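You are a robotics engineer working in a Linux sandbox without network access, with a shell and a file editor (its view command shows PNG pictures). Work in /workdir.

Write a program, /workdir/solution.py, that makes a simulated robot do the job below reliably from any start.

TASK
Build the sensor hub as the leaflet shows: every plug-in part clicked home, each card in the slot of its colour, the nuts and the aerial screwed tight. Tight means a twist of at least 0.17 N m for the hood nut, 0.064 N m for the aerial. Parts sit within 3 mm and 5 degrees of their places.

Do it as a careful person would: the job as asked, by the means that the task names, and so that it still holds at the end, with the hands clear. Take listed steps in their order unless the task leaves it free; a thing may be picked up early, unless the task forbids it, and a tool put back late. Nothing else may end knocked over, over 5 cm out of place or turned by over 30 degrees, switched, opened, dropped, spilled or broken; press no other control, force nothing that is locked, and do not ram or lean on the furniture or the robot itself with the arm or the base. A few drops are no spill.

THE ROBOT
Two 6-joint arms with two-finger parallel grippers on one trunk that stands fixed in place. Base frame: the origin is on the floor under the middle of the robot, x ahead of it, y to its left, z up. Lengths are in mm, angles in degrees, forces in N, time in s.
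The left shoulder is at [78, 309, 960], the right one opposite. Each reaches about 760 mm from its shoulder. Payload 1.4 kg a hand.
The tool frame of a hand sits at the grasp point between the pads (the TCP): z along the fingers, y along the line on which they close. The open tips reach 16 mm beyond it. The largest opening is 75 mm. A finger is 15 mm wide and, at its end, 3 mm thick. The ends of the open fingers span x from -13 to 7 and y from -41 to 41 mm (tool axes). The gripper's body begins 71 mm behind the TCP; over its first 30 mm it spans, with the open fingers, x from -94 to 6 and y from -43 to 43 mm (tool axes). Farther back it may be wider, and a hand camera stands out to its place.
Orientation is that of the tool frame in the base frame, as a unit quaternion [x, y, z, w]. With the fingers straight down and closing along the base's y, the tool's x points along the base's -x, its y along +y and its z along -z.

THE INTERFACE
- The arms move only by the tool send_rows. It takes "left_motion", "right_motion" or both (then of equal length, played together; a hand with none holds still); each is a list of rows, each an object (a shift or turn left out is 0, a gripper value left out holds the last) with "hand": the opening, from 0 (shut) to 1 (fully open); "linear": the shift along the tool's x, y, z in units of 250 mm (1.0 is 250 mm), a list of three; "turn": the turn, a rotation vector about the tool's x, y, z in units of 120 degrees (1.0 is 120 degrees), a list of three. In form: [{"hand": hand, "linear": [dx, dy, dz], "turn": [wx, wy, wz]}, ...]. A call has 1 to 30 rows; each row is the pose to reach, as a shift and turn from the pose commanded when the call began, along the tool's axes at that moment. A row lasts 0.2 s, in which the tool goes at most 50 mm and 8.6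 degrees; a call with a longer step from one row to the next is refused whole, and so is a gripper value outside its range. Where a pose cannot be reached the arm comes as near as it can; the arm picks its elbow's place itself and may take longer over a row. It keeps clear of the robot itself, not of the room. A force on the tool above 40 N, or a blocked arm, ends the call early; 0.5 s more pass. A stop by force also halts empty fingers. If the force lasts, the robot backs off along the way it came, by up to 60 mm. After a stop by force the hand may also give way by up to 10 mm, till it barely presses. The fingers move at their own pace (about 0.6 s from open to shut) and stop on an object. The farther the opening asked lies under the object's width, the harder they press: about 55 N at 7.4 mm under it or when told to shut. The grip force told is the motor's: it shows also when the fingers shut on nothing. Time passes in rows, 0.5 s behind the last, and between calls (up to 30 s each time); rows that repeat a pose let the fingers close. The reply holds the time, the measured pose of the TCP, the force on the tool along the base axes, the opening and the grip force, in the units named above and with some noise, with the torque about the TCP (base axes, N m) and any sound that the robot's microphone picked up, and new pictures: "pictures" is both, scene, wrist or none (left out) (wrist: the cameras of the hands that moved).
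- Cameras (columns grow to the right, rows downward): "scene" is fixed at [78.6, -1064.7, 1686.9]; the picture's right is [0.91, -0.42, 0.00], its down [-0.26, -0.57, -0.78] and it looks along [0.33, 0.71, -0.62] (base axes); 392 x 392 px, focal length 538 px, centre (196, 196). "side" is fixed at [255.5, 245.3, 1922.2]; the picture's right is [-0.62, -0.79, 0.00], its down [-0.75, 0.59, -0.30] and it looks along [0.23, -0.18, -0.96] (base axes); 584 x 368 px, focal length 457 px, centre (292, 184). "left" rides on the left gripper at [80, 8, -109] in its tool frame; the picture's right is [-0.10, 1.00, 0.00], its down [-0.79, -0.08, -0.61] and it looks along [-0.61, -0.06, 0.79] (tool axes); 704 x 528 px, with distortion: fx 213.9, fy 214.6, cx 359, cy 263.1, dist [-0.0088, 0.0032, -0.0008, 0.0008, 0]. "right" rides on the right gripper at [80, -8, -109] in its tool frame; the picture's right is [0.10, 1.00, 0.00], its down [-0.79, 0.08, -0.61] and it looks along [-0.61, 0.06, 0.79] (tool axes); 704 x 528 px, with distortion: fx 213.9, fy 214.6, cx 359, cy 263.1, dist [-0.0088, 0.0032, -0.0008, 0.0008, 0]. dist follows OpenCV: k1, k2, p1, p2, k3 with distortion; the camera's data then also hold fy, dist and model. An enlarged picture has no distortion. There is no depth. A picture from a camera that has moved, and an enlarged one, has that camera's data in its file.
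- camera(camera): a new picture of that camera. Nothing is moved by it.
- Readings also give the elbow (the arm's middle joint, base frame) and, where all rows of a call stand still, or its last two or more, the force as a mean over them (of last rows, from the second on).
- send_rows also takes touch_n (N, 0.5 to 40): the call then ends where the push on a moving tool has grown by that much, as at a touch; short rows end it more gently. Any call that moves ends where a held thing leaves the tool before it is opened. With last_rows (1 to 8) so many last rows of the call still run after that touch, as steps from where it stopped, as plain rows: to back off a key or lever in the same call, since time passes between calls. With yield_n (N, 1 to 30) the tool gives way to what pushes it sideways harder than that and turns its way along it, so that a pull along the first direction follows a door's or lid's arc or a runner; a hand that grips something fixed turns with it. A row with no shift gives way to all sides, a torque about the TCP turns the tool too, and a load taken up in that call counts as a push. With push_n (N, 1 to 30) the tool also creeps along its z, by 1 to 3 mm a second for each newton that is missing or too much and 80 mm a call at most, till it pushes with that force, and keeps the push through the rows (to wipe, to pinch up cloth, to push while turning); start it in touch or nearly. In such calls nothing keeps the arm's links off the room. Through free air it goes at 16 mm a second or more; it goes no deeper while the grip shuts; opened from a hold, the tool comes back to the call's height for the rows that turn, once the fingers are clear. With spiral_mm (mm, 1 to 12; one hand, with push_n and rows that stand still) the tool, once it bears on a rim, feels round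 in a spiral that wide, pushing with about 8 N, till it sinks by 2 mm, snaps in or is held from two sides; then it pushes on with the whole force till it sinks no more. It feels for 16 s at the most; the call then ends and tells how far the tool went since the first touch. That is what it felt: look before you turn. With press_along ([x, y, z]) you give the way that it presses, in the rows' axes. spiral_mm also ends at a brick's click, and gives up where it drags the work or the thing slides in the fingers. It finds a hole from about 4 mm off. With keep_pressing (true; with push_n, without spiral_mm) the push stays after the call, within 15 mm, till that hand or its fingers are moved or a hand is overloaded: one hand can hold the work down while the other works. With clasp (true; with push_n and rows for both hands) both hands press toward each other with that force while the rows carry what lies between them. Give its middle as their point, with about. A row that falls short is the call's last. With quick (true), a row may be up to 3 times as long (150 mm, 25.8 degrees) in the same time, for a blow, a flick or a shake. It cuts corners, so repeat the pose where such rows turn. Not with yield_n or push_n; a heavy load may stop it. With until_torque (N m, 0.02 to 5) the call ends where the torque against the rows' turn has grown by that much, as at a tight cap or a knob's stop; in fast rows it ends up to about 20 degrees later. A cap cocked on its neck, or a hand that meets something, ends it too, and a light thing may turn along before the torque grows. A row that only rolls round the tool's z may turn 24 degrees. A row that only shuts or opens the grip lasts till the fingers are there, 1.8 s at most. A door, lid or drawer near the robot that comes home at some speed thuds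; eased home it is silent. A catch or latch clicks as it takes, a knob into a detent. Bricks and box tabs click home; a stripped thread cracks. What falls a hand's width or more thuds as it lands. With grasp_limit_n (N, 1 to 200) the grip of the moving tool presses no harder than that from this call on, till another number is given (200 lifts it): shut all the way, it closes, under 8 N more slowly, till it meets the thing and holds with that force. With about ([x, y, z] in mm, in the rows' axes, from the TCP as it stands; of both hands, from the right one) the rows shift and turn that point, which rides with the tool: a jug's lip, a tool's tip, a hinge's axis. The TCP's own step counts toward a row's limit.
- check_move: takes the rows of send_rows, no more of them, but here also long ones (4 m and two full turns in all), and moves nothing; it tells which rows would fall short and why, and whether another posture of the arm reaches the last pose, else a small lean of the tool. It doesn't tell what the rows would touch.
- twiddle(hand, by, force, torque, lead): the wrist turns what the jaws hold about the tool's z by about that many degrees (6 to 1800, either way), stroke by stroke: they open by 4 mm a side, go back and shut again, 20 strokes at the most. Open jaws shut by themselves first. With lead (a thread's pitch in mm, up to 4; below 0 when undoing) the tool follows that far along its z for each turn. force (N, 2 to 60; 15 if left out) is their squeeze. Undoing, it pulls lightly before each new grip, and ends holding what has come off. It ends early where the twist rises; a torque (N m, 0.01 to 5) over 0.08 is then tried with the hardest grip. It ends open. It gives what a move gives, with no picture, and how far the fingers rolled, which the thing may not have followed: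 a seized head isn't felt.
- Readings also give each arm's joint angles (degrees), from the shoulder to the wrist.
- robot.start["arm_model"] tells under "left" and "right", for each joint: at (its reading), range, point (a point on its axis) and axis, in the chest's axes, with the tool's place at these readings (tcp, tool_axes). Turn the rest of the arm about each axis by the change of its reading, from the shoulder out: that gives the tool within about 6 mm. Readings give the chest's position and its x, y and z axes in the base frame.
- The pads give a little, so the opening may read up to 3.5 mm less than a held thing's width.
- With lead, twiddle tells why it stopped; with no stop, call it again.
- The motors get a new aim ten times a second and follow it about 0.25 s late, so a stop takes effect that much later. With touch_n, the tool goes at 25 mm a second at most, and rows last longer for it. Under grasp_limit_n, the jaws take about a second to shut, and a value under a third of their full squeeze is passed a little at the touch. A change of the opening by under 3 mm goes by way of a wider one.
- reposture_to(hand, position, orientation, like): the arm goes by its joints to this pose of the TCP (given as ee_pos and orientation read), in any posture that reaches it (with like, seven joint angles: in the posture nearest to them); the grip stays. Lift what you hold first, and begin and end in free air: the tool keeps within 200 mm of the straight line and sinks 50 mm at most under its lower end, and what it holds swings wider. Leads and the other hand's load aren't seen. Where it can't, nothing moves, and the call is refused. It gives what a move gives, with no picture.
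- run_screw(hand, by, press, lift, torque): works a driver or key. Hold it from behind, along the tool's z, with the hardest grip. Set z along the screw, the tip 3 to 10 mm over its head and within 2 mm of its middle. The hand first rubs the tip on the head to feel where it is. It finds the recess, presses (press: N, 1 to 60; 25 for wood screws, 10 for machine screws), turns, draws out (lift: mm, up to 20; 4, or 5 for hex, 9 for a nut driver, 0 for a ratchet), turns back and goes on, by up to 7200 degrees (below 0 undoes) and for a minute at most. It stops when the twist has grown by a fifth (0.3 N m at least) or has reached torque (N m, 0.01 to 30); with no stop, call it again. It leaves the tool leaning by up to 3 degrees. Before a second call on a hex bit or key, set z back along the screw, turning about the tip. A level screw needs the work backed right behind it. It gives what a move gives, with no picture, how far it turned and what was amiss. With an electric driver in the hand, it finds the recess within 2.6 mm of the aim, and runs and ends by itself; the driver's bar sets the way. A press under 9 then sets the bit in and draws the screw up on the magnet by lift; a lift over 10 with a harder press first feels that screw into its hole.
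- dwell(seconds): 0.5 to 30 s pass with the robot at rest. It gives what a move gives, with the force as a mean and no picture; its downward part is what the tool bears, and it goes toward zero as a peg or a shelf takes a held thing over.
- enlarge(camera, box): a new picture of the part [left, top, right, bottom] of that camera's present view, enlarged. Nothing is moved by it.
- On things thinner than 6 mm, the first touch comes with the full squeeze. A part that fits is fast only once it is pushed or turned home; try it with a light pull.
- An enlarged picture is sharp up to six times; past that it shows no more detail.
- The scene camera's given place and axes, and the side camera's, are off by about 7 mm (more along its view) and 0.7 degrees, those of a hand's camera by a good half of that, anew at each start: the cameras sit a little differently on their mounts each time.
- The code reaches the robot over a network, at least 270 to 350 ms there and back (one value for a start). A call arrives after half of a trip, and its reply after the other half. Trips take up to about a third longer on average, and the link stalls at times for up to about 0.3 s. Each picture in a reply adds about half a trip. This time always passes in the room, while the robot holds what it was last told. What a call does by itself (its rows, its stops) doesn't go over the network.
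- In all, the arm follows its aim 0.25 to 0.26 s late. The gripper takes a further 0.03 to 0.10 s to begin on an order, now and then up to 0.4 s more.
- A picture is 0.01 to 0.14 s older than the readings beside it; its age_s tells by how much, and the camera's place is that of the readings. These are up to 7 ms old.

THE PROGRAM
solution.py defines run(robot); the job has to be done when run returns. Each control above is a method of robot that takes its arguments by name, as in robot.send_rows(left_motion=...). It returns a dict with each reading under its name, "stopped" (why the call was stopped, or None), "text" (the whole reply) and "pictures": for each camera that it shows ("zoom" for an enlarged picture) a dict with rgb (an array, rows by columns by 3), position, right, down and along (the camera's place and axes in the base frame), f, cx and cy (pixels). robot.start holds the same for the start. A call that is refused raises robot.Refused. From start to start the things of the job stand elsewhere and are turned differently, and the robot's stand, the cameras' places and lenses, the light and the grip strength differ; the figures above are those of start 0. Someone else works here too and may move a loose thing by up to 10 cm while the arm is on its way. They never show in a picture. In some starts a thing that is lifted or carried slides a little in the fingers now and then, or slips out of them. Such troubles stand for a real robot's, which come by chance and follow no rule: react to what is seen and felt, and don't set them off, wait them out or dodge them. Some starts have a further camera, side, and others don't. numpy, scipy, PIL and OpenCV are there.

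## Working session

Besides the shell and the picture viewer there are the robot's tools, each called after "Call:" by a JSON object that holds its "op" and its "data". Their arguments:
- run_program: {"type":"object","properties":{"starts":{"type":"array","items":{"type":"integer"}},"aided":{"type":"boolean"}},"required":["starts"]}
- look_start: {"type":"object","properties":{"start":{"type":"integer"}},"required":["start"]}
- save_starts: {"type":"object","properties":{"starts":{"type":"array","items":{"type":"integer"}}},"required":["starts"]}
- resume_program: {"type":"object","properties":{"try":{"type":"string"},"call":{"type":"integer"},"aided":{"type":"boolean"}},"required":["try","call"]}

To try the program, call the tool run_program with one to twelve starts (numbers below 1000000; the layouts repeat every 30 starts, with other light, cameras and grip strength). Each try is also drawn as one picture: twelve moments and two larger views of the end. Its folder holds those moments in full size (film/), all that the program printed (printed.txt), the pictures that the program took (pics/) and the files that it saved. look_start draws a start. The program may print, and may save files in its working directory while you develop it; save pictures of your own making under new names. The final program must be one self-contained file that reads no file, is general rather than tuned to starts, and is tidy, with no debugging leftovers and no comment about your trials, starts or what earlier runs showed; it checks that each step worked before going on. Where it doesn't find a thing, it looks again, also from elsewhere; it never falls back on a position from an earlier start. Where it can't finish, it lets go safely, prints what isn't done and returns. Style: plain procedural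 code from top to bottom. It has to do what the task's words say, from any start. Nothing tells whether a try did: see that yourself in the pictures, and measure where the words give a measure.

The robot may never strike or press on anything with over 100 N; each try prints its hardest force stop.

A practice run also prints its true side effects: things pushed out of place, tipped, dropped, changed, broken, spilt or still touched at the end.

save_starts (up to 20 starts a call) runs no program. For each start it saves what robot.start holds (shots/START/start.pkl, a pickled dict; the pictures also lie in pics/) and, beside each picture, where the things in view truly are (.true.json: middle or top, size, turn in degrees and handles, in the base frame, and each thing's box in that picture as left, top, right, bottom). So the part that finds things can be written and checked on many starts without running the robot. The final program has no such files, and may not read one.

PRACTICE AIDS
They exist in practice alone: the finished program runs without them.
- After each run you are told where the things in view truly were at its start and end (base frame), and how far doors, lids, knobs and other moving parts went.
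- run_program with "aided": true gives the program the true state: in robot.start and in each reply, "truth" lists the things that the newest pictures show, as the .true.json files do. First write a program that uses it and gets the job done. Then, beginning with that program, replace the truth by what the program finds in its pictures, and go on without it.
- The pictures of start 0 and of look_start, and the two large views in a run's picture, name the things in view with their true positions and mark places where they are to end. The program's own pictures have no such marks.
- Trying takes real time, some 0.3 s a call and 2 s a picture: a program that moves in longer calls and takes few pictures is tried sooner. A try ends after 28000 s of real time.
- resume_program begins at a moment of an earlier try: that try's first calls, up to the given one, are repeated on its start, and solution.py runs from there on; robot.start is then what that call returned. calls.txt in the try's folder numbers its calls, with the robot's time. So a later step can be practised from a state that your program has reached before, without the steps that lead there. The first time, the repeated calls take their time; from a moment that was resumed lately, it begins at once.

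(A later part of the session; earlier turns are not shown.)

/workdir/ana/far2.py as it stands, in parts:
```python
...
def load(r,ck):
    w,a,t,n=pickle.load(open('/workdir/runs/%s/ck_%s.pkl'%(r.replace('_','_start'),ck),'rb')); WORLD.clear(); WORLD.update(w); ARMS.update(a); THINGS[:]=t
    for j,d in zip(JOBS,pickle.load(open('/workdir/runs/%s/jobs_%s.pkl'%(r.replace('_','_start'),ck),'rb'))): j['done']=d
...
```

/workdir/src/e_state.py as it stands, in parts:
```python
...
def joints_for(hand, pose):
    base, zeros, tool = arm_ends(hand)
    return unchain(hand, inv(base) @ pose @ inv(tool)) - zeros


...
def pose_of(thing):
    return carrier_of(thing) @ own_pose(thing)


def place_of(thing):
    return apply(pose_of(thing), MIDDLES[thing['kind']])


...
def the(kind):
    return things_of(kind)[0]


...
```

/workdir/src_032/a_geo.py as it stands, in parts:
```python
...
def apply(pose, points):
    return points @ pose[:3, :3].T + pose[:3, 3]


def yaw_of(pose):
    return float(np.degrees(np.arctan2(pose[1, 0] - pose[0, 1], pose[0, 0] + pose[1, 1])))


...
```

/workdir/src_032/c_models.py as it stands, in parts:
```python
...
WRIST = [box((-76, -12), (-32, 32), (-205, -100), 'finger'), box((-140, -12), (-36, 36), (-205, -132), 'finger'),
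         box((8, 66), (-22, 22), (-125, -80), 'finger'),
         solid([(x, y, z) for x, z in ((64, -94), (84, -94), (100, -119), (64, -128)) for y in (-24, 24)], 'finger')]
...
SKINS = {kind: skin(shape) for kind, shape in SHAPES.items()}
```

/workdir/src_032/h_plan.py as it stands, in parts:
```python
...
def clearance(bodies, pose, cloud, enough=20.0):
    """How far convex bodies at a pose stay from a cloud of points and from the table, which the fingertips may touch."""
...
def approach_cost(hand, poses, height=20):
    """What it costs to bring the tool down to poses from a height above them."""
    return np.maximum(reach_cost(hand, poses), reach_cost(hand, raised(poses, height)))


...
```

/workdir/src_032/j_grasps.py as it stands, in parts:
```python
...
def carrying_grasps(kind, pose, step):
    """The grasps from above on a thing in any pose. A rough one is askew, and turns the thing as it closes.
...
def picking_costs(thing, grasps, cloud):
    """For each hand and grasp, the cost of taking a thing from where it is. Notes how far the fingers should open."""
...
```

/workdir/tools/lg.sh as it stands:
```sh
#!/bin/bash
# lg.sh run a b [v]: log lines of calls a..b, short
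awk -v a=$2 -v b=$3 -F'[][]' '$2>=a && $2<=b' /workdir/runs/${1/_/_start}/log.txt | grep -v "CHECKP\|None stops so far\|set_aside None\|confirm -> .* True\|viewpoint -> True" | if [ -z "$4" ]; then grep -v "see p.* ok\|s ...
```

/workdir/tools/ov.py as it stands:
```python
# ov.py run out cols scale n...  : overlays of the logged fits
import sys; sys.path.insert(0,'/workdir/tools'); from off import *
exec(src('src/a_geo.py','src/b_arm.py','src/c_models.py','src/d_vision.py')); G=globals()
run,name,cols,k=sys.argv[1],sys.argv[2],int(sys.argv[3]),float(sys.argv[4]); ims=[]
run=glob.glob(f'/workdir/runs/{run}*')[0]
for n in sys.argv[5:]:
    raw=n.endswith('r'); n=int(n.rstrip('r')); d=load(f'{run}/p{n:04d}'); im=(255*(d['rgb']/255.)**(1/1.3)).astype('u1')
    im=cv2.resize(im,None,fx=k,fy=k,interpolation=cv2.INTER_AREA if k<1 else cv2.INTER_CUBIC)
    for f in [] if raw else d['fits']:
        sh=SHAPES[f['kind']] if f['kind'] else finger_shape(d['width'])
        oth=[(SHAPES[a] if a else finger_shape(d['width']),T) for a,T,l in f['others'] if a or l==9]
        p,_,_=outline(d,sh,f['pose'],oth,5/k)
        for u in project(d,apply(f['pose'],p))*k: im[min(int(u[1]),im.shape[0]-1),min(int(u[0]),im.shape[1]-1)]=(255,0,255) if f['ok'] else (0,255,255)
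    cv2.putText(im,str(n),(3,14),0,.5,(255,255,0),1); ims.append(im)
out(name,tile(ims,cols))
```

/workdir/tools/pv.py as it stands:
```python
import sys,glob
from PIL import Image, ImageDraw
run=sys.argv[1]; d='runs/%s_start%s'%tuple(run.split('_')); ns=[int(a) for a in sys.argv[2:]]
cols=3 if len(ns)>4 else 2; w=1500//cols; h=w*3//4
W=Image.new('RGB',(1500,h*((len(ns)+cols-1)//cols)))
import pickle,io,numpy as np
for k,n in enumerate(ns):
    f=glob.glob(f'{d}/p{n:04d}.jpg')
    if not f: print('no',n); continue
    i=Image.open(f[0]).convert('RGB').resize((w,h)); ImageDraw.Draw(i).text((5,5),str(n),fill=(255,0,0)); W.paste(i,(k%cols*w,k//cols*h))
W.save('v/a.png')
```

```bash
cd /workdir; export OMP_NUM_THREADS=1 OPENBLAS_NUM_THREADS=1; grep -n -A8 "^WRIST" src/c_models.py | cut -c1-200; sed -n 60,80p src/h_plan.py; cat > ana/far7.py <<'E'
exec(open('/workdir/ana/far2.py').read().split("if __name__")[0])
for r,ck in (('033_439','j07'),('031_54','survey'),('031_144','survey'),('029_319','survey')):
    try: load(r,ck)
    except Exception as e: print(r,e); continue
    th=the('hood'); print(r,place_of(th),yaw_of(pose_of(th)))
    g=carrying_grasps('hood',pose_of(th),15); T=pose_of(th)@np.array([e['pose'] for e in g]); q=joints_for('right',T); rc=approach_cost('right',T)
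    cl=apply(pose_of(th),SKINS['hood'])
    th.setdefault('failed',[])
    pc=picking_costs(th,g,cl)
    for i in np.argsort(pc[1])[:7]:
        if np.isfinite(pc[1,i]): print('  ',g[i]['use'],g[i]['family'],round(g[i]['width']),q[i],round(rc[i],1),round(pc[1,i],1),'gaps',[round(clearance([b],T[i],cl,60),1) for b in WRIST])
E
python3 ana/far7.py
```

```text
137:WRIST = [box((-76, -12), (-32, 32), (-205, -100), 'finger'), box((-140, -12), (-36, 36), (-205, -132), 'finger'),
138-         box((8, 66), (-22, 22), (-125, -80), 'finger'),
139-         solid([(x, y, z) for x, z in ((64, -94), (84, -94), (100, -119), (64, -128)) for y in (-24, 24)], 'finger')]
140-
141-
142-def skin(shape):
143-    """Points on the surface of a shape, for finding how near something comes to it."""
144-    cloud = []
145-    for body in shape:
    q = joints_for(hand, poses)
    spare, elbow, rear = leeway(q), q[..., 2], rear_of(poses)
    excesses = (12 - spare) / 8, (np.abs(elbow - 105) - 40) / 30, (52 - elbow) / 9, (185 - rear) / 25, (q[..., 0] - 56) / 8
    cost = sum(np.maximum(0, excess) ** 2 for excess in excesses)
    return np.where((spare > 2.5) & (rear > 150) & (q[..., 0] < 68), cost, np.inf)


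def raised(pose, height):
    return shift(0, 0, height) @ pose


def approach_cost(hand, poses, height=20):
    """What it costs to bring the tool down to poses from a height above them."""
    return np.maximum(reach_cost(hand, poses), reach_cost(hand, raised(poses, height)))


def limited(q):
    return np.clip(q, LOWEST + 1, HIGHEST - 1)


def route(hand, goal):
033_439 [ 769.3 -463.6  780.6] -47.18483508689188
   rough 70 52 [-15.6  74.9  48.5 -13.   76.5  -4.5] 0.5 8.7 gaps [60, 60, np.float64(7.6), np.float64(16.1)]
   rough 74 52 [-15.8  74.2  53.9 -21.8  76.1  -3.7] 0.1 8.9 gaps [np.float64(43.1), 60, np.float64(7.6), np.float64(15.4)]
   rough 78 52 [-15.9  74.2  57.8 -29.8  75.7  -2.8] 0.1 9.3 gaps [np.float64(39.7), np.float64(45.1), np.float64(6.8), np.float64(5.8)]
   rough 66 52 [-15.4  77.   40.6  -3.2  77.   -5.3] 2.5 10.3 gaps [60, 60, np.float64(10.1), np.float64(16.1)]
031_54 [ 789.8 -413.5  781.3] 119.96558844490853
   rough 78 52 [ -7.8  78.4  49.8 -23.6  96.6  -2.2] 0.3 9.5 gaps [np.float64(38.2), np.float64(44.0), np.float64(6.3), np.float64(5.8)]
   rough 74 52 [ -7.9  78.9  44.8 -15.1  96.3  -1.7] 1.1 9.9 gaps [np.float64(42.2), 60, np.float64(6.4), np.float64(16.0)]
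   rough 70 52 [-8.  80.8 37.2 -5.3 96.1 -1.2] 4.0 12.3 gaps [np.float64(46.5), 60, np.float64(7.6), np.float64(15.0)]
031_144 [ 790.4 -416.9  780.9] 119.34549281581565
   rough 78 53 [ -7.8  79.4  47.4 -22.   96.9  -1.7] 0.6 9.8 gaps [np.float64(39.1), np.float64(45.0), np.float64(6.2), np.float64(5.8)]
   rough 74 53 [ -7.9  80.1  42.  -13.3  96.6  -1.2] 1.8 10.6 gaps [np.float64(43.0), 60, np.float64(6.8), np.float64(15.9)]
   rough 70 53 [-8.  82.6 33.1 -2.9 96.3 -0.7] 6.8 15.1 gaps [np.float64(53.3), 60, np.float64(7.5), np.float64(15.0)]
029_319 [ 769.6 -460.   781.8] -46.74966713004924
   rough 70 52 [-15.5  74.7  49.6 -14.5  76.5  -4.1] 0.3 8.6 gaps [np.float64(46.7), 60, np.float64(7.6), np.float64(16.1)]
   rough 74 52 [-15.7  74.   55.  -23.2  76.1  -3.2] 0.1 8.8 gaps [np.float64(42.6), 60, np.float64(7.6), np.float64(16.1)]
   rough 78 52 [-15.8  74.2  58.8 -31.3  75.7  -2.3] 0.0 9.2 gaps [np.float64(38.1), np.float64(43.9), np.float64(6.3), np.float64(5.8)]
   rough 66 52 [-15.4  76.7  41.9  -4.7  77.   -4.9] 2.0 9.8 gaps [60, 60, np.float64(9.7), np.float64(16.1)]
```

```bash
cd /workdir; python3 tools/ov.py 033_start439 a 2 1.1 563 566; python3 tools/raw.py 033_439 r 561 571 | cut -c1-200; cat src/g_look.py
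```

```text
562 send t1039 [ 757.9 -461.6 874.9] F[-7 1 1] Tz-0.04 w67.7 g0 q6 -4.7 lag 0.7 
564 send t1042 [ 759.9 -460.4 843.7] F[ 0 -1 2] Tz0.02 w67.7 g0 q6 -4.6 lag 0.6 
567 send t1044 [ 751.5 -459.6 822.6] F[-3 1 2] Tz-0.05 w67.7 g0 q6 -6.0 lag -0.6 
568 send t1046 [ 753.7 -459.7 824.7] F[-2 0 2] Tz-0.05 w67.7 g0 q6 -6.0 lag -0.0 
569 send t1048 [ 754.9 -459.7 826.7] F[-1 1 0] Tz0.01 w0.0 g43 q6 -5.8 lag -0.2 
570 send t1049 [ 754.4 -459.3 825.8] F[-2 1 1] Tz-0.02 w68.7 g0 q6 -5.8 lag -0.2 
571 send t1051 [ 754.7 -458.8 867. ] F[ 0 -1 -2] Tz-0.03 w68.7 g0 q6 -5.8 lag 0.0 


# ---------------------------------------------------------------- looking with the hand cameras

def snap(hand, points, margin=0.0):
    """An enlarged picture from the hand's camera that shows the points, with a margin (mm) round them."""
    local = apply(inv(camera_pose(hand)), np.atleast_2d(points))
    depth = np.maximum(local[:, 2:], 30)
    pixels, room = local[:, :2] / depth * 214 + (359, 263), margin * 214 / depth
    low, high = np.maximum((pixels - room).min(0), 0), np.minimum((pixels + room).max(0), (704, 528))
    half = np.clip(((high - low) / (704, 528)).max(), 1 / 6, 1) * vec(352, 264)
    middle = np.clip((low + high) / 2, half, (704, 528) - half)
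    return enlarged(hand, [*(middle - half), *(middle + half)])


def enlarged(hand, corners):
    picture = dict(call('enlarge', camera=hand, box=[float(value) for value in corners])['pictures']['zoom'])
    given = frame(picture['position'], np.stack([picture['right'], picture['down'], picture['along']], 1))
    picture.update(hand=hand, q=unchain(hand, inv(shoulder(hand)) @ given @ inv(mount(hand))), width=ARMS[hand]['width'])
    return picture


def seen_from(picture, thing):
    if thing['hand'] == picture['hand']:
        return inv(lens(picture['hand'])) @ own_pose(thing)
    return inv(camera_pose(picture['hand'], picture['q'])) @ pose_of(thing)


def scenery(picture, thing=None):
    """The fingers and the other things in view, in the camera's frame."""
    hand = picture['hand']
    scene = [(finger_shape(picture['width']), inv(lens(hand))),
             (gripper(ARMS[OTHER[hand]]['width']), inv(camera_pose(hand, picture['q'])) @ tool_pose(OTHER[hand]))]
    scene += [(SHAPES[other['kind']], seen_from(picture, other)) for other in known(thing)]
    corners = [apply(pose, np.concatenate([body['points'] for body in shape])) for shape, pose in scene]
    size = picture['rgb'].shape[1::-1]
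    return [item for item, points in zip(scene, corners) if points[:, 2].max() > 20
            and (project(picture, points).max(0) > 0).all() and (project(picture, points).min(0) < size).all()]


def measure(picture, shape, function, slots, others, least, gate, start=None):
    """Fits a shape whose pose in the camera's frame is a function of the state, and corrects the state by it."""
    guess, rates = linearised(function, slots)
    expected = rates @ WORLD['spread'] @ rates.T
    doubt = np.sqrt(np.linalg.eigvalsh(expected[:3, :3]).max()) * picture['f'] / max(guess[2, 3], 60)
    search = min(4 * doubt + 6, 200) if start is None else 6
    pose, share, found, noise = fit(picture, shape, guess, 4 * expected + np.diag([0.25] * 6), others, search, start)
    return share >= least and correct(rates, found, noise, gate)


def register(picture, thing, least=0.55, gate=50, start=None):
    slots = [SLOTS[hand] for hand in {picture['hand'], thing['hand']} - {None}] + [thing['slots']]
    slots = np.concatenate(slots + [the('chassis')['slots']] * bool(thing['home']))
    return measure(picture, SHAPES[thing['kind']], lambda: seen_from(picture, thing), slots, scenery(picture, thing), least, gate, start)


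def observe(hand, thing, margin=10, least=0.55):
    """Takes a picture of a thing and corrects its pose. Tells whether it was seen where it should be."""
    return register(snap(hand, apply(pose_of(thing), CORNERS[thing['kind']]), margin), thing, least)


def find_fingers(hand):
    """Finds how the camera sits on the hand, from the fingers in its picture."""
    picture = snap(hand, apply(tool_pose(hand), np.array([(0, -ARMS[hand]['width'] / 2, 0), (0, ARMS[hand]['width'] / 2, 0)])), 40)
    shape, guess, spread = finger_shape(picture['width']), inv(lens(hand)), np.diag(4 * ARM_SPREAD[21:] ** 2)
    fits = [fit(picture, shape, guess, spread, (), 60, shift(0, 0, away) @ guess) for away in range(-12, 13, 4)]
    measure(picture, shape, lambda: inv(lens(hand)), SLOTS[hand][21:], (), 0.66, 60, max(fits, key=lambda each: each[1])[0])
```

View /workdir/v/a.png

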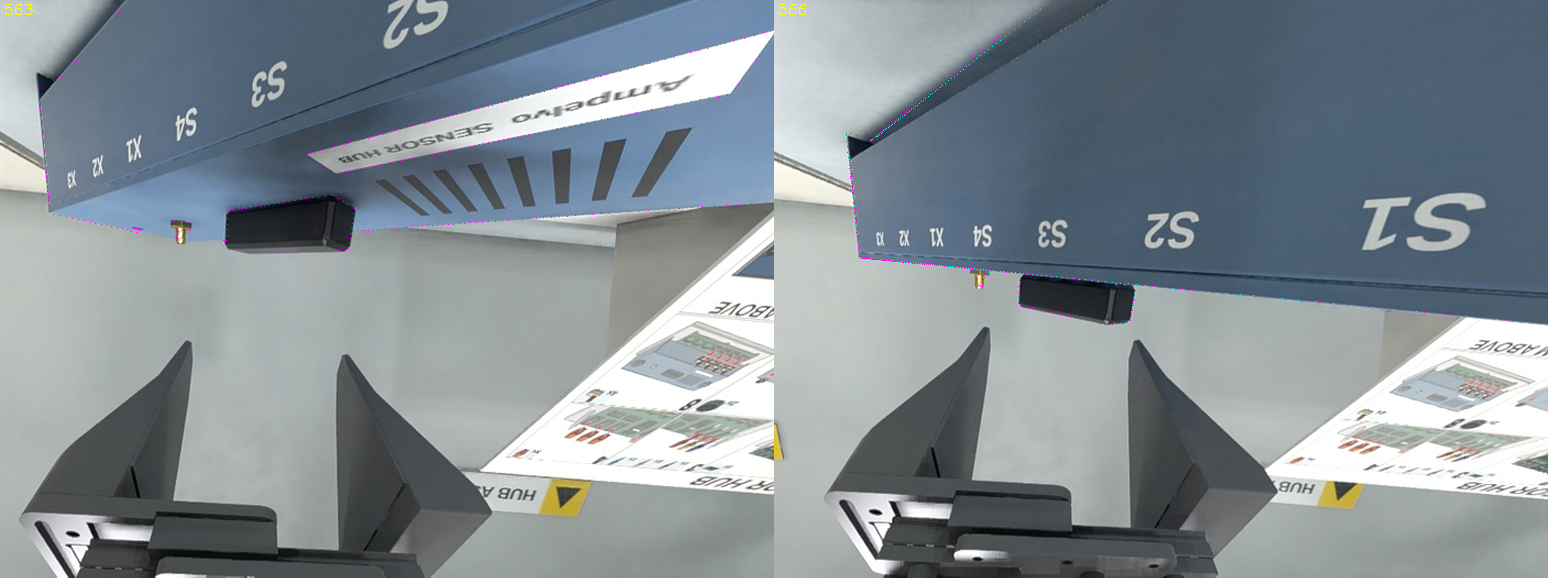

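```bash
cd /workdir; python3 tools/ev.py 033_433 | cut -c1-700 | tail -8; W=170 tools/lg.sh 033_433 1123 1150 v | head -30; grep -n "aerial" runs/033_start433/log.txt | head -8 | cut -c1-170; python3 tools/pv.py 033_433 1125 1126 1127 1129 1131 1133
```

```text
  [374] t619 RED red:lg1 H E P  relay✓  relay✓  relay✓  fuse✓ 
  [502] t870 FUSE fuse:lc55 > fuse:lf20 e!537[9.9 -0.2 11.8 e!546[4.2 12.9 8.5 e!563[3.8 -0.8 5.1 e!572[8.5 13.3 5.3 e!588[-1.5 2.1 5.4 e!596[-1.2 1.9 5.6 > fuse:lf36 P 
  [628] t1118 HOOD hood:rf48 lose(hood)@635!636 hood:rf52 E 
  [666] t1179 NUT nut:rr28 > nut:lf0 {tug8.6h8.4} {tug4.0h5.2} E {rise0.8} S 
  [791] t1428 NUT nut:rf0 {tug6.2h7.4} {tug5.8h7.1} e!829[2.7 -5.5 7.6 {tug2.3h5.5} E <tq@853> {rise0.1} <tq@900> <left@938> S  flex✓  flex✓  flex✓ 
  [1022] t1878 FLEX flex:rc57 lose(flex)@1024!1026 flex:rr62 lose(flex)@1031!1031 flex:rr66 > lose(flex)@1047 flex:rf0 P  terminal✓  terminal✓  terminal✓ 
  [1123] t2074 AERIAL aerial:rf5 lose(aerial)@1126!1127 **NOTDONE** 
  [1244] t2251 AERIAL **NOTDONE**
[1123] t2074 do_job -> terminal DONE=True cpu 110
[1123] t2074 do_job ===== aerial [75 0]
[1123] t2074 pick right aerial fit w15 open31 tilt5 at [535.9 -465 741.9] y-9.3 l1.4 q[-21 72 41 76 93 106]
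[1126] t2084 lose aerial [537 -465 780]
[1126] t2084 confirm -> aerial False
[1127] t2084 pick -> False width 30.8
[1134] see p1134 l chassis NO sh 0.00 chi -1 srch 16 d [0 0 0 0 -0 -0] sd [100 100 100 100 100 100] 0.0s
[1134] recog p1134 chassis 0 no 0.0s
[1134] see p1134 l hood ok sh 0.86 chi 3 srch 15 d [-1.1 1 -1 -0.2 0.1 0.2] sd [0.5 0.5 1.2 0.2 0.2 0.1] 0.1s
[1135] recog p1135 aerial 2 no [502 198 751] 0.1s
[1137] see p1137 l None ok sh 0.78 chi 10 srch 6 d [1.8 -0.1 -2.5 -0 -0.3 -0.1] sd [0.6 0.2 0.6 0.3 0.3 0.3] 0.0s
[1138] see p1138 l chassis ok sh 0.95 chi 7 srch 11 d [1.2 -1 -0.3 0 0.3 -0.1] sd [0.7 1.1 3.7 1.6 1.5 0.5] 0.1s
[1138] see p1138 l board ok sh 0.79 chi 2 srch 9 d [-0.1 -0.2 -0.2 -0 0.2 0.1] sd [0.8 0.9 2.8 2.2 0.7 0.3] 0.1s
[1138] see p1138 l hood ok sh 0.91 chi 8 srch 9 d [-0.5 0.2 -0.8 0 0.3 0.4] sd [0.6 1 1.5 0.3 0.3 0.2] 0.1s
[1140] see p1140 l None ok sh 0.93 chi 9 srch 6 d [2.3 0.3 -2.2 0 0.5 0.4] sd [0.8 0.2 0.9 0.4 0.4 0.4] 0.0s
[1141] see p1141 l board ok sh 0.67 chi 7 srch 13 d [-2.8 1.8 -0.2 -0.1 -0.3 0.1] sd [2.7 0.9 3.4 1.9 0.7 0.3] 0.2s
[1144] recog p1144 aerial 2 no [585 202 751] 0.1s
[1145] recog p1145 aerial 2 no [525 350 751] 0.1s
[1148] recog p1148 aerial 2 no [522 352 751] 0.1s
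17:[11]   recog p11 aerial 2 no [568. 183. 751.] 0.0s
53:[36]   recog p36 aerial 2 no [377. 221. 751.] 0.0s
60:[46]    see p46 r aerial ok sh 0.97 chi 6 srch 6 d [ 13.4  -7.4 -16.1   0.9   2.3  -2.1] sd [6.5 3.2 6.4 0.7 0.8 4.4] 0.0s
61:[46]   recog p46 aerial 3 YES [ 535. -459.  780.] -9 2 0.1s
1432:[1123] t2074 do_job ===== aerial [75.  0.]
1433:[1123] t2074 pick right aerial fit w15 open31 tilt5 at [ 535.9 -465.   741.9] yaw -9.3 lean 1.4 q[-21.  72.  41.  76.  93. 106.]
1434:[1126] t2084 lose aerial [ 537. -465.  780.]
1435:[1126] t2084   confirm -> aerial False
no 1125
no 1133
```

View /workdir/v/a.png

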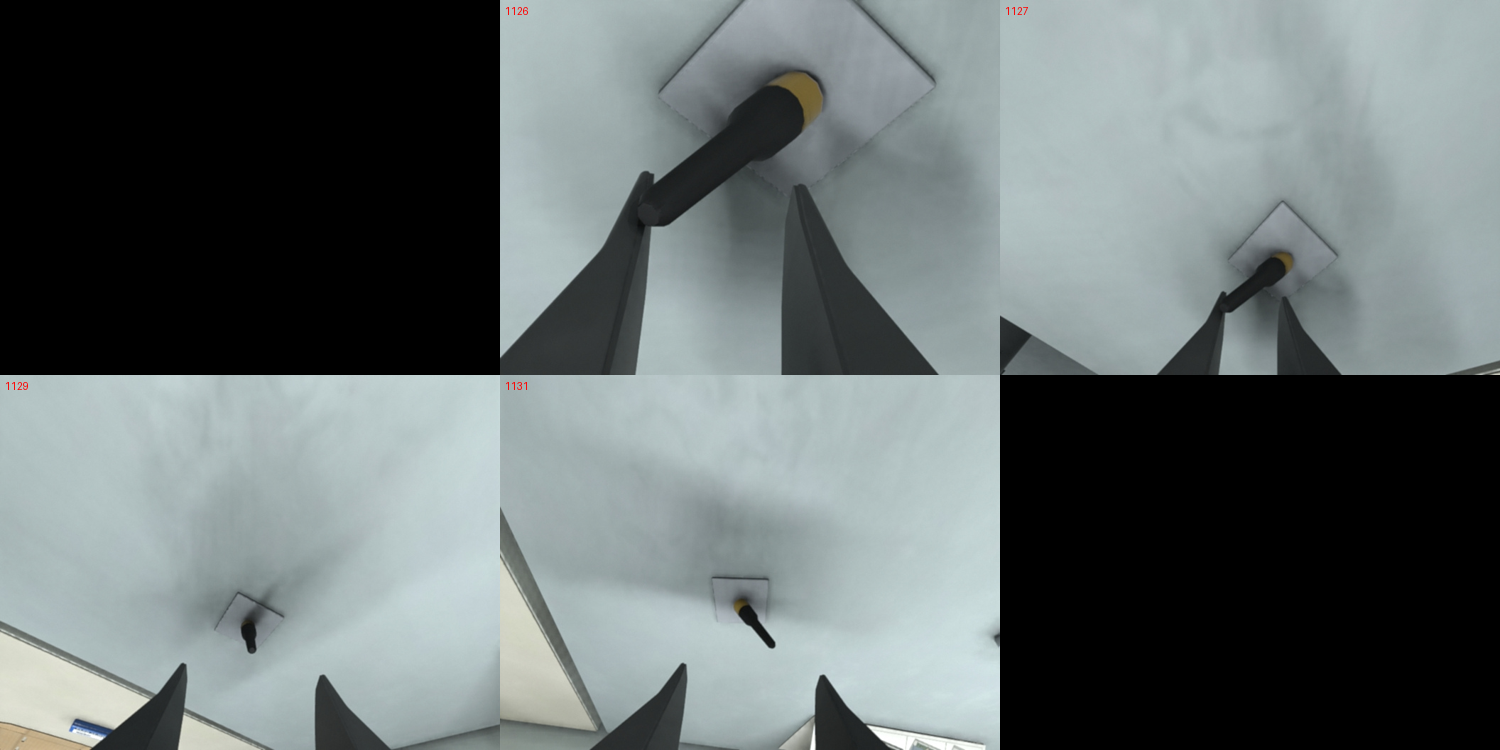

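```bash
cd /workdir; cat src/i_find.py
```

```text
# ---------------------------------------------------------------- finding the things

# Per material: the range of hue (degrees), of saturation, and of brightness against the table's.
LOOKS = {'pcb': (135, 175, 0.3, 1, 0.1, 3), 'hood': (195, 235, 0.3, 1, 0.1, 3), 'gold': (33, 58, 0.45, 1, 0.35, 3),
         'blue': (200, 235, 0.4, 1, 0.25, 3), 'yellow': (33, 62, 0.27, 1, 0.45, 3), 'red': (-18, 10, 0.25, 1, 0.25, 3),
         'orange': (11, 36, 0.45, 1, 0.35, 3), 'purple': (-105, -60, 0.25, 1, 0.2, 3), 'green': (100, 148, 0.28, 1, 0.25, 3),
         'cream': (25, 70, 0.11, 0.45, 0.55, 3), 'collar': (26, 60, 0.35, 1, 0.22, 3), 'black': (-180, 360, 0, 0.45, 0, 0.6)}
MAIN = {'board': 'pcb', 'hood': 'hood', 'relay': 'orange', 'fuse': 'purple', 'terminal': 'green', 'flex': 'cream',
        'aerial': 'black', 'nut': 'black', **{colour: colour for colour in CARDS}}
BIG = ('chassis', 'board', 'hood')
RAISED = {'board': 5, 'aerial': 3}
WIDE = (152, 0, 566, 310.5)
SURVEY = [(480, 50, 960, -15, 24), (330, 50, 975, -20, 2), (350, 260, 975, -5, -2), (530, 270, 960, -5, 22),
          (500, 470, 960, 10, 20), (350, 490, 975, 15, 1)]
SECOND_SURVEY = [(430, -40, 980, -50, 15), (300, 130, 960, 30, -10), (330, 400, 960, -40, -5), (560, 130, 920, 10, 35),
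                 (580, 380, 920, -25, 35), (330, 600, 960, -10, 0)]
GRID = np.stack(np.meshgrid(np.arange(150, 950, 4.0), np.arange(-800, 800, 4.0), [TABLE], indexing='ij'), -1)[:, :, 0]


def grounded(kind, pose):
    """A thing's pose, turned like another, in which it touches the table."""
    pose = shift(*-apply(pose, MIDDLES[kind] * (1, 1, 0))) @ pose
    return shift(0, 0, -foot_of(kind, pose)) @ pose


def foot_of(kind, pose):
    """How high over the table a thing's lowest point is."""
    return apply(pose, CORNERS[kind])[:, 2].min() - TABLE


def perched(kind, pose):
    return kind not in BIG and foot_of(kind, pose) > 11


def resting_poses(kind):
    """The ways in which a thing can rest on the table, upright first."""
    turns = [turn(0, 0, 0)]
    if kind in CARDS:
        turns += [turn(0, side * angle, 0) for angle in (81, 62, 40, 100, 135) for side in (-1, 1)] + [turn(180, 0, 0)]
    elif kind in ('nut', 'aerial'):
        turns += [turn(0, 90, 0)]
    elif kind == 'hood':
        turns += [turn(-90, 0, 0), turn(90, 0, 0)]
    elif kind in SOCKETS:
        turns += [turn(0, 90, 0), turn(0, -90, 0), turn(-90, 0, 0), turn(90, 0, 0), turn(180, 0, 0)]
    return [grounded(kind, pose) for pose in turns]


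def on_level(picture, pixels, height, view=None):
    """Where the rays through the pixels meet a level plane."""
    camera = camera_pose(picture['hand'], picture['q']) if view is None else inv(view)
    ray = rays(picture, pixels) @ camera[:3, :3].T
    return camera[:3, 3] + ray * (height - camera[2, 3]) / np.minimum(ray[..., 2:], -0.05)


def pixels_of(picture, points):
    return project(picture, apply(inv(camera_pose(picture['hand'], picture['q'])), points))


def hues(picture):
    """Hue, saturation and brightness, with the table's colour taken as a grey of brightness 1."""
    image = cv2.GaussianBlur(np.asarray(picture['rgb'], np.float32), (0, 0), 0.8)
    spots = pixels_of(picture, GRID[55:150:2, 90:330:2])
    inside = in_frame(picture, spots)
    table = np.median(sample(image, spots)[inside] if inside.sum() > 20 else image.reshape(-1, 3), 0)
    return cv2.cvtColor(image / table.astype(np.float32), cv2.COLOR_RGB2HSV)


def blobs(colours, material):
    """The convex hulls of the patches that have a material's colour."""
    low, high, pale, deep, dark, light = LOOKS[material]
    hue, saturation, brightness = np.moveaxis(colours, -1, 0)
    mask = ((hue - low) % 360 < high - low) & (saturation >= pale) & (saturation <= deep) & (brightness > dark) & (brightness < light)
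    mask = cv2.morphologyEx(mask.astype(np.uint8), cv2.MORPH_OPEN, np.ones((2, 2), np.uint8))
    mask = cv2.morphologyEx(mask, cv2.MORPH_CLOSE, np.ones((3, 3), np.uint8))
    return [cv2.convexHull(c).astype(np.float32)[:, 0] for c in cv2.findContours(mask, cv2.RETR_EXTERNAL, cv2.CHAIN_APPROX_SIMPLE)[0]
            if cv2.contourArea(c) > 12]


def centroid(polygon):
    moments = cv2.moments(polygon)
    return vec(moments['m10'], moments['m01']) / max(moments['m00'], 1e-6)


def stands_free(colours, hull):
    """Whether mostly bare table lies round a patch."""
    middle = centroid(hull)
    ring = np.concatenate([np.linspace(a, b, int(norm(a - b) / 2) + 1) for a, b in zip(hull, np.roll(hull, 1, 0))])
    _, saturation, brightness = sample(colours, (ring + 6 * unit(ring - middle))[None])[0].T
    return ((saturation < 0.1) & (brightness > 0.6)).mean() > 0.4


def covering(picture, view, points, pose, hull):
    """Shifts a pose on its level till its points' outline lies on a patch. Gives how well they overlap, and the pose."""
    height, width = picture['rgb'].shape[:2]
    border, area = np.float32([(0, 0), (width, 0), (width, height), (0, height)]), cv2.contourArea(hull)
    middle = apply(pose, points.mean(0))
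    target = on_level(picture, centroid(hull), middle[2], view)
    pose = shift(*target - middle) @ pose
    for _ in range(3):
        drawn = cv2.convexHull(project(picture, apply(view @ pose, points)).astype(np.float32))
        shown, part = cv2.intersectConvexConvex(drawn, border)
        if shown < 0.6 * cv2.contourArea(drawn) or not 0.3 < shown / area < 3:
            return -1 * (not 0.15 < shown / area < 6), pose
        pose = shift(*target - on_level(picture, centroid(part), middle[2], view)) @ pose
    common = cv2.intersectConvexConvex(part, hull)[0]
    return common / (area + shown - common), pose


def silhouette_poses(picture, kind, hull, rise=0):
    """The poses in which a thing's main colour best covers a patch, resting on the table or that much higher."""
    points = np.concatenate([body['points'] for body in SHAPES[kind] if MATERIALS[body['material']] == MAIN[kind]])
    view, options = inv(camera_pose(picture['hand'], picture['q'])), []
    for number, rest in enumerate(resting_poses(kind)):
        rest = shift(0, 0, rise or RAISED.get(kind, 0)) @ rest
        if covering(picture, view, points, rest, hull)[0] >= 0:
            yaws = range(0, 1 if kind in ('nut', 'aerial') and number == 0 else 360, 12)
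            ranked = [covering(picture, view, points, turn(0, 0, yaw) @ rest, hull) for yaw in yaws]
            peaks = maximum_filter1d([overlap for overlap, _ in ranked], 5, mode='wrap')
            options += [(overlap + 0.15 * (number == 0 and kind not in CARDS), overlap, pose)
                        for (overlap, pose), peak in zip(ranked, peaks) if overlap == peak > 0.55]
    options = [option[1:] for option in sorted(options, key=lambda option: -option[0])[:12]]
    if kind in CARDS or rise:
        for step in (12, 12, 8, 8, 4, 4):
            tips = [shift(*MIDDLES[kind]) @ turn(*step * way) @ shift(*-MIDDLES[kind]) for way in np.vstack([np.eye(3), -np.eye(3)])]
            options = [max([option] + [covering(picture, view, points, option[1] @ tip, hull) for tip in tips], key=first) for option in options]
    return [pose for _, pose in options]


def standoff_poses(picture, colours):
    """The chassis's poses that put most of its brass standoffs on brass-coloured spots."""
    spots = np.array([on_level(picture, centroid(hull), TABLE + PLATE + 5)[:2] @ (1, 1j) for hull in blobs(colours, 'gold')
                      if cv2.contourArea(hull) < 500])
    pattern, options = np.array(STANDOFFS) @ (1, 1j), []
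    for (a, b), (c, d) in itertools.product(itertools.combinations(spots, 2), itertools.permutations(pattern, 2)):
        if abs(c - d) > 100 and abs(abs(a - b) / abs(c - d) - 1) < 0.12:
            rate = (b - a) / (d - c)
            misses = np.abs((a + rate * (pattern - c))[:, None] - spots).min(1)
            middle = a - rate * c
            options.append((np.clip(misses, 0, 12).sum(), upright(middle.real, middle.imag, TABLE, np.degrees(np.angle(rate)))))
    best = [pose for miss, pose in sorted(options, key=first)[:1] if miss < 42]
    return best + [pose @ turn(0, 0, 180) for pose in best]


def slot_poses(picture, colours):
    """The board's poses that put its blue, yellow and red slots on a row of patches of these colours."""
    spots = [[on_level(picture, centroid(hull), TABLE + 14)[:2] @ (1, 1j) for hull in blobs(colours, colour)
              if cv2.contourArea(hull) > 200] for colour in CARDS]
    rows = [(abs(abs(red - blue) - 56) + abs(blue + red - 2 * yellow), (blue + yellow + red) / 3, red - blue)
            for blue, yellow, red in itertools.product(*spots)]
    return [upright(middle.real, middle.imag, TABLE + 12, np.degrees(np.angle(way)) + extra) @ inv(shift(*PLACES['yellow'][0], 0))
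            for miss, middle, way in sorted(rows, key=first)[:1] if miss < 25 for extra in (0, -8, 8)]


def looseness(kind, pose):
    """How far a thing that rests somewhere may be from one of its resting poses."""
    if perched(kind, pose):
        return vec(10, 10, 6, 15, 15, 15)
    if kind == 'aerial':
        return vec(10, 10, 3, 6, 6, 10) if 5 < lean_of(pose) < 45 else vec(10, 10, 2, 2, 2, 10)
    return vec(10, 10, 4, 10, 10, 10) if kind in CARDS + BIG[1:] else vec(10, 10, 0.4, 0.3, 0.3, 10)


def best_match(picture, thing, poses):
    """Fits a thing to a picture from each of the poses. Gives the best fit's score, its pose as seen, and where it began."""
    kind, others, fits = thing['kind'], scenery(picture, thing), [(0, None, None)]
    camera, rates = linearised(lambda: camera_pose(picture['hand'], picture['q']), SLOTS[picture['hand']])
    doubt = np.sqrt(np.diag(rates @ WORLD['spread'] @ rates.T))
    for pose in poses:
        slack = np.hypot(looseness(kind, pose), vec(0, 0, 3 + doubt[:3].max(), *[1.5 + doubt[3:].max()] * 2, 0))
        axes, guess = np.kron(np.eye(2), pose[:3, :3]), inv(camera) @ pose
        search = (20 if kind in BIG else 8) * picture['f'] / guess[2, 3]
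        seen, share, _, _ = fit(picture, SHAPES[kind], guess, axes.T @ np.diag(slack ** 2) @ axes, others, search)
        fits.append((support(picture, SHAPES[kind], seen, others) * (share > 0.6), seen, pose))
    return max(fits, key=first)


def recognise(picture, thing, poses):
    """Adopts the best of the fits from these poses, if it is a good one. A small part is tried standing upright first."""
    kind = thing['kind']
    standing = [pose for pose in poses if lean_of(pose) < 1 or kind in CARDS or perched(kind, pose)]
    score, seen, rest = best_match(picture, thing, standing)
    if kind == 'aerial':
        poses = poses + [pose @ turn(0, 0, yaw) @ turn(0, 13, 0) for pose in standing[:1] for yaw in range(0, 360, 45)]
    if (score < 12 or kind == 'aerial') and len(standing) < len(poses) and 'bench' in WORLD:
        lying = best_match(picture, thing, [pose for pose in poses if lean_of(pose) >= 1])
        score, seen, rest = lying if lying[0] > 1.5 * max(score, 10) else (score, seen, rest)
    if score < 8:
        return False
    if thing['found']:
        return register(picture, thing, 0.6, 40, seen)
    pose = camera_pose(picture['hand'], picture['q']) @ seen
    middle = apply(pose, MIDDLES[kind])
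    if kind not in CARDS + BIG[1:] and not perched(kind, rest):
        pose = upright(*middle, yaw_of(pose @ inv(rest))) @ shift(*-apply(rest, MIDDLES[kind])) @ rest
    level = middle[2] + (foot_of(kind, rest) if perched(kind, rest) else RAISED.get(kind, 0)) - foot_of(kind, pose)
    pose = shift(*on_level(picture, pixels_of(picture, middle), level) - middle) @ pose
    if any(norm(apply(pose, MIDDLES[kind]) - place_of(other)) < 20 for other in things_of(kind) if other['found'] and not other['home']):
        return False
    thing['elusive'] = 'anchor' in thing and norm(apply(pose, MIDDLES[kind]) - place_of(thing)) < 10
    set_pose(thing, pose, looseness(kind, pose) * (3, 3, 1, 1, 1, 1))
    thing['found'] = register(picture, thing, 0.6, 30, seen)
    return thing['found']


def corners_of(thing):
    return apply(pose_of(thing), CORNERS[thing['kind']])


def big_poses(picture, colours, kind):
    if kind == 'chassis':
        return standoff_poses(picture, colours)
    hulls = sorted(blobs(colours, MAIN[kind]), key=cv2.contourArea)[-2:]
    return slot_poses(picture, colours) * (kind == 'board') + [pose for hull in hulls for pose in silhouette_poses(picture, kind, hull)[:6]]


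def shows_bare(picture, colours, thing):
    """Whether a picture shows nothing but bare table where a thing should be."""
    pixels = pixels_of(picture, place_of(thing) + 7 * np.array(list(itertools.product((-1, 0, 1), repeat=3))))
    _, saturation, brightness = sample(colours, pixels[None])[0].T
    return (in_frame(picture, pixels) & (saturation < 0.08) & (np.abs(brightness - 1) < 0.25)).all()


def hidden_by(picture, materials, margin):
    """The pixels, with a margin, that show the hands' and the known things' bodies of these materials."""
    mask = np.zeros(picture['rgb'].shape[:2], np.uint8)
    for shape, pose in scenery(picture):
        for body in shape:
            corners = apply(pose, body['points'])
            if corners[:, 2].min() > 5 and MATERIALS[body['material']] in materials:
                cv2.fillConvexPoly(mask, cv2.convexHull(project(picture, corners).astype(np.int32)), 1)
    return cv2.dilate(mask, np.ones((2 * margin + 1,) * 2, np.uint8))


def over_collars(picture, colours):
    """The outlines that the aerial's black stem would have over brass-coloured spots, where the picture is dark there."""
    stem = CORNERS['aerial'][CORNERS['aerial'][:, 2] > 10]
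    for hull in blobs(colours, 'collar'):
        foot = on_level(picture, centroid(hull), TABLE + 6) - (0, 0, 3)
        if ((sample(colours, pixels_of(picture, foot + np.outer((18, 24, 30, 36), (0, 0, 1)))[None])[..., 2] < 0.42).all()
                and np.isinf(cast(picture, scenery(picture), centroid(hull)[None])[0][0])
                and 8 < np.ptp(on_level(picture, hull, TABLE + 6), axis=0).max() < 35):
            yield cv2.convexHull(pixels_of(picture, foot + stem).astype(np.float32))[:, 0]


def patches(picture, colours, kind):
    """The patches that may show a small part on the table or fallen on the hub, each with the height of what it lies on."""
    if kind == 'aerial':
        yield from ((hull, 0) for hull in over_collars(picture, colours))
    for hull in blobs(colours, MAIN[kind]):
        if stands_free(colours, hull) and np.isinf(cast(picture, scenery(picture), centroid(hull)[None])[0][0]):
            yield hull, 0
    if 'bench' in WORLD:
        decks = [(base, pose_of(the(base)) @ shift(0, 0, top)) for base, top in (('hood', LID), ('board', 4), ('chassis', PLATE))
                 if base == 'chassis' or the(base)['home']]
        for hull in blobs(np.where(hidden_by(picture, (MAIN[kind], 'finger'), 2)[..., None], np.float32((0, 0, 1)), colours), MAIN[kind]):
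            yield from [(hull, deck[2, 3] - TABLE) for base, deck in decks
                        if (abs(apply(inv(deck), on_level(picture, centroid(hull), deck[2, 3] + 6))) < CORNERS[base].max(0) + 5).all()][:1]


def discover(hand):
    """Looks over what the hand's camera sees, and takes a closer look at whatever may be a missing thing."""
    picture = enlarged(hand, WIDE)
    colours = hues(picture)
    for thing in sorted(things_of(*BIG), key=lambda thing: not thing['found']):
        if not thing['found'] or (in_frame(picture, pixels_of(picture, corners_of(thing))).mean() > 0.7
                                  and not register(picture, thing, 0.65, 30) and not thing['hand']):
            recognise(picture, thing, big_poses(picture, colours, thing['kind']))
    if the('chassis')['found']:
        WORLD.setdefault('back', place_of(the('chassis'))[0] + 240)
    for thing in known():
        if thing['kind'] not in BIG and not thing['home'] and not thing['hand'] and shows_bare(picture, colours, thing):
            lose(thing)
    for kind in [kind for kind in MAIN if kind not in BIG and not all(thing['found'] for thing in things_of(kind))]:
        for hull, rise in patches(picture, colours, kind):
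            missing = [thing for thing in things_of(kind) if not thing['found']]
            place = on_level(picture, centroid(hull), TABLE + rise + (6 if kind in CARDS + ('flex',) else MIDDLES[kind][2]))
            if (missing and place[0] < WORLD.get('back', 750) and in_frame(picture, hull).all()
                    and all(norm((place_of(other) - place)[:2]) > 14 for other in known() if other['kind'] not in BIG and not other['home'])
                    and (poses := silhouette_poses(picture, kind, hull, rise))
                    and not recognise(snap(hand, apply(poses[0], CORNERS[kind]), 15), missing[0], poses)):
                WORLD['suspects'].append((kind, place))
    return picture


def dazzles(picture, thing):
    """Whether glare whitens part of a card, so that its two sides look alike."""
    pixels = pixels_of(picture, apply(pose_of(thing), np.array(list(itertools.product([0], range(-20, 21, 5), range(10, 29, 3))))))
    return thing['kind'] in CARDS and (sample(picture['rgb'], pixels[None]).min(-1) > 190).mean() > 0.15


def confirm(hand, thing):
    """Takes a close look at a loose thing, to see that it is still there and which way round. Else it counts as lost.

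    One that was missed like this before, and then found again in the same place, is taken to be there."""
    picture, pose, middle = snap(hand, corners_of(thing), 18), pose_of(thing), shift(*MIDDLES[thing['kind']])
    score, seen, _ = best_match(picture, thing, [pose])
    if thing['kind'] not in SYMMETRY:
        rival, turned, other = best_match(picture, thing, [pose @ middle @ turn(0, 0, 180) @ inv(middle)])
        if rival > max((1.4 if thing['kind'] == 'flex' or dazzles(picture, thing) else 1.05) * score + 2, 8):
            set_pose(thing, other, looseness(thing['kind'], pose))
            score, seen = rival, turned
    if score > 5 and not register(picture, thing, 0.55, 25, seen):
        loosen(thing, looseness(thing['kind'], pose))
        score *= register(picture, thing, 0.55, 40, seen)
    if score <= 5 and not thing['elusive']:
        lose(thing)
    return thing['found']


def lose(thing):
    WORLD['suspects'].append((thing['kind'], place_of(thing)))
    WORLD['lost'] = True
    if thing['hand']:
        ARMS[thing['hand']]['held'] = None
    thing.update(found=False, hand=None, home=None)


def survey(done, views=SURVEY):
    """Looks over the bench from one place after another, until done() holds. Gives the pictures."""
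    pictures = []
    for hand, side in SIDE.items():
        for number, (x, y, z, yaw, tilt) in enumerate(views):
            if ARMS[hand]['held'] is None and not done():
                travel(hand, shift(x, side * y, z) @ pointing(side * yaw, tilt), 25 if number == 2 else 75)
                if number in (1, 2):
                    find_fingers(hand)
                pictures.append(discover(hand))
    return pictures


def look_round(kinds, done):
    """Looks from two sides at the places where things of these kinds were last seen or may have been glimpsed."""
    suspects, visited = [place for kind, place in WORLD['suspects'][::-1] if kind in kinds], []
    WORLD['suspects'] = [suspect for suspect in WORLD['suspects'] if suspect[0] not in kinds]
    for place in suspects:
        if len(visited) < 4 and all(norm((place - other)[:2]) > 60 for other in visited):
            visited.append(place)
            hand = 'left' if place[1] > 0 else 'right'
            outward = np.degrees(np.arctan2(*(place - shoulder(hand)[:3, 3])[1::-1]))
            for aside in (-35, 35):
                pose = None if done() or ARMS[hand]['held'] else viewpoint(hand, vec(*place[:2], TABLE), 290, 25, outward + aside)
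                if pose is not None:
                    travel(hand, pose, 75)
                    discover(hand)


def look_for_lost():
    """If something has gone missing, looks for it before anything is put on top of it."""
    if WORLD.pop('lost', False):
        look_round([thing['kind'] for thing in THINGS if not thing['found']], lambda: len(known()) == len(THINGS))


def search(kind):
    """Looks for a loose thing of a kind, from more and more places. Tells whether one is known then."""
    def done():
        return any(thing['found'] and not thing['home'] for thing in things_of(kind))
    for views in ([], SURVEY, SECOND_SURVEY):
        survey(done, views)
        look_round([kind], done)
    return done()


# ---------------------------------------------------------------- room on the bench

def cells_of(points):
    cells = np.rint((points[..., :2] - GRID[0, 0, :2]) / 4).astype(int)
    return np.clip(cells[..., 0], 0, GRID.shape[0] - 1), np.clip(cells[..., 1], 0, GRID.shape[1] - 1)


def footprints(outlines):
    """The cells of the grid that lie under any of some sets of points."""
    mask = np.zeros(GRID.shape[:2], np.uint8)
    for points in outlines:
        cv2.fillConvexPoly(mask, cv2.convexHull(np.stack(cells_of(points)[::-1], 1).astype(np.int32)), 1)
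    return mask > 0


def distance_from(mask):
    return 4 * cv2.distanceTransform((~mask).astype(np.uint8), cv2.DIST_L2, 5)


def map_table(pictures):
    """Finds the cells of the grid where the bench would be bare, were all parts taken away, and the leaflet that leans behind them."""
    bare, busy = np.zeros((2,) + GRID.shape[:2])
    for picture in pictures:
        colours, pixels = hues(picture), pixels_of(picture, GRID)
        light = cv2.GaussianBlur(np.log(colours[..., 2] + 0.05), (0, 0), 0.8)
        edges = cv2.morphologyEx(light, cv2.MORPH_GRADIENT, np.ones((3, 3), np.uint8))
        odd = cv2.dilate(((edges > 0.09) | (colours[..., 1] > 0.15) | (colours[..., 2] < 0.5)).astype(np.uint8), np.ones((3, 3), np.uint8))
        seen = in_frame(picture, pixels) & (sample(hidden_by(picture, MATERIALS, 9), pixels) == 0)
        bare += seen & (sample(odd, pixels) == 0)
        busy += seen & (sample(odd, pixels) > 0)
    parts = distance_from(footprints(corners_of(thing) for thing in known() if thing['kind'] not in RAISED))
    hub = distance_from(footprints(corners_of(thing) for thing in known() if thing['kind'] in ('chassis', 'hood')))
    free = (bare > 1.5 * busy) | ((parts < 35) & (busy == 0)) | (hub < 10)
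    _, labels, sizes, _ = cv2.connectedComponentsWithStats((~free).astype(np.uint8))
    free |= (sizes[labels, cv2.CC_STAT_AREA] < 70) & (parts < 45)
    for thing in known():
        if thing['kind'] in RAISED:
            free &= distance_from(footprints([corners_of(thing)])) > (12 if thing['kind'] == 'board' else 28)
    labels = cv2.connectedComponents((distance_from(~free) > 6).astype(np.uint8), connectivity=4)[1]
    WORLD['bench'] = distance_from(labels == np.bincount(labels[(hub < 100) & (labels > 0)]).argmax()) < 6
    behind = np.flatnonzero(np.abs(GRID[0, :, 1] - place_of(the('chassis'))[1]) < 250)[::2]
    foot = GRID[-1 - WORLD['bench'][::-1, behind].argmax(0), behind]
    WORLD['leaflet'] = np.concatenate([foot + (4 + height / 4, 0, height) for height in range(0, 320, 10)])
```

```bash
cd /workdir; export OMP_NUM_THREADS=1 OPENBLAS_NUM_THREADS=1; ls ana/aer*; cat ana/aer6.py | head -40; sed -n 1,25p tools/off.py; grep -n "aerial\|nut" src/c_models.py | cut -c1-250
```

```text
ana/aer.py
ana/aer2.py
ana/aer3.py
ana/aer4.py
ana/aer5.py
ana/aer6.py
ana/aer7.py
ana/aer8.py
ana/aer9.py
import sys,re; sys.path.insert(0,'/workdir/tools'); from off import *
exec(HEAD); G=globals(); ims=[]
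for n in map(int,sys.argv[2:]):
    d=load(f'/workdir/runs/{sys.argv[1]}/p{n:04d}'); F={f['kind']:f for f in d['fits']}
    H=F['hood']['pose']; P=apply(H,vec(75,0,LID+12)); u=project(d,P); r=int(26*d['f']/P[2]); k=370/(2*r)
    im=cv2.resize(cv2.getRectSubPix((255*(d['rgb']/255.)**.65).astype('u1'),(2*r,2*r),tuple(map(float,u-.5))),(370,370),interpolation=cv2.INTER_CUBIC)
    for kind,c,key in (('hood',(0,255,255),'pose'),('aerial',(255,0,255),'guess')):
        if kind in F:
            p,_,_=outline(d,SHAPES[kind],F[kind][key],(),4)
            for v in (project(d,apply(F[kind][key],p))-u)*k+185: cv2.circle(im,(int(v[0]),int(v[1])),1,c,-1)
    cv2.putText(im,str(n)+d['hand'],(3,14),0,.5,(255,0,0)); ims.append(im)
out('a',tile(ims,4))
import numpy as np, cv2, pickle, sys, json, glob
from scipy.spatial.transform import Rotation as Rot
np.set_printoptions(precision=2, suppress=True, linewidth=200)
def load(name):
    d = pickle.load(open(name + '.pkl', 'rb')); d['rgb'] = cv2.imread(name + '.png' if glob.glob(name+'.png') else name+'.jpg')[..., ::-1].copy(); return d
def Kof(d): return np.array([[d['f'], 0, d['cx']], [0, d.get('fy', d['f']), d['cy']], [0, 0, 1.]])
def pnp(d, P, U):
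    ok, r, t = cv2.solvePnP(np.array(P, float), np.array(U, float), Kof(d), None, flags=cv2.SOLVEPNP_SQPNP)
    r, t = cv2.solvePnPRefineLM(np.array(P, float), np.array(U, float), Kof(d), None, r, t)
    R = cv2.Rodrigues(r)[0]; t = t.ravel()
    q = (np.array(P) @ R.T + t) @ Kof(d).T
    print('pnp res', np.abs(q[:, :2] / q[:, 2:] - U).max())
    return R, t
def rect(d, R, t, xr, yr, s, z=0, grid=10, gain=1.0):
    X, Y = np.meshgrid(np.arange(xr[0], xr[1], 1 / s), np.arange(yr[1], yr[0], -1 / s))
    q = (np.stack([X, Y, 0 * X + z], -1) @ R.T + t) @ Kof(d).T
    im = cv2.remap(d['rgb'], (q[..., 0] / q[..., 2]).astype('f4'), (q[..., 1] / q[..., 2]).astype('f4'), cv2.INTER_CUBIC)
    im = (255 * (im / 255.) ** (1 / gain)).astype('u1')
    if grid:
        for x in range(int(np.ceil(xr[0] / grid)) * grid, int(xr[1]), grid):
            cv2.putText(im, str(x), (int((x - xr[0]) * s) - 8, 10), 0, 0.35, (255, 0, 255), 1)
            for y in range(int(np.ceil(yr[0] / grid)) * grid, int(yr[1]), grid):
                cv2.drawMarker(im, (int(round((x - xr[0]) * s)), int(round((yr[1] - y) * s))), (255, 0, 255), cv2.MARKER_CROSS, 5)
        for y in range(int(np.ceil(yr[0] / grid)) * grid, int(yr[1]), grid):
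            cv2.putText(im, str(y), (0, int((yr[1] - y) * s) + 4), 0, 0.35, (255, 0, 255), 1)
130:    'nut': [rod(0, 0, (4, 14), 24.2, 'black', 20), rod(0, 0, (0, 4), 13, 'black')],
131:    'aerial': [rod(0, 0, (0, 13.4), 15.2, 'gold'), rod(0, 0, (13.4, 28), 15.3, 'black'), rod(0, 0, (28, 34.5), 15.3, 'black', top=9.8),
135:COUNTS = {'chassis': 1, 'board': 1, 'hood': 1, **{kind: len(PLACES[kind]) for kind in PLACES}, 'nut': 2, 'aerial': 1}
136:SYMMETRY = {'fuse': 180, 'nut': 20, 'aerial': 20}
```

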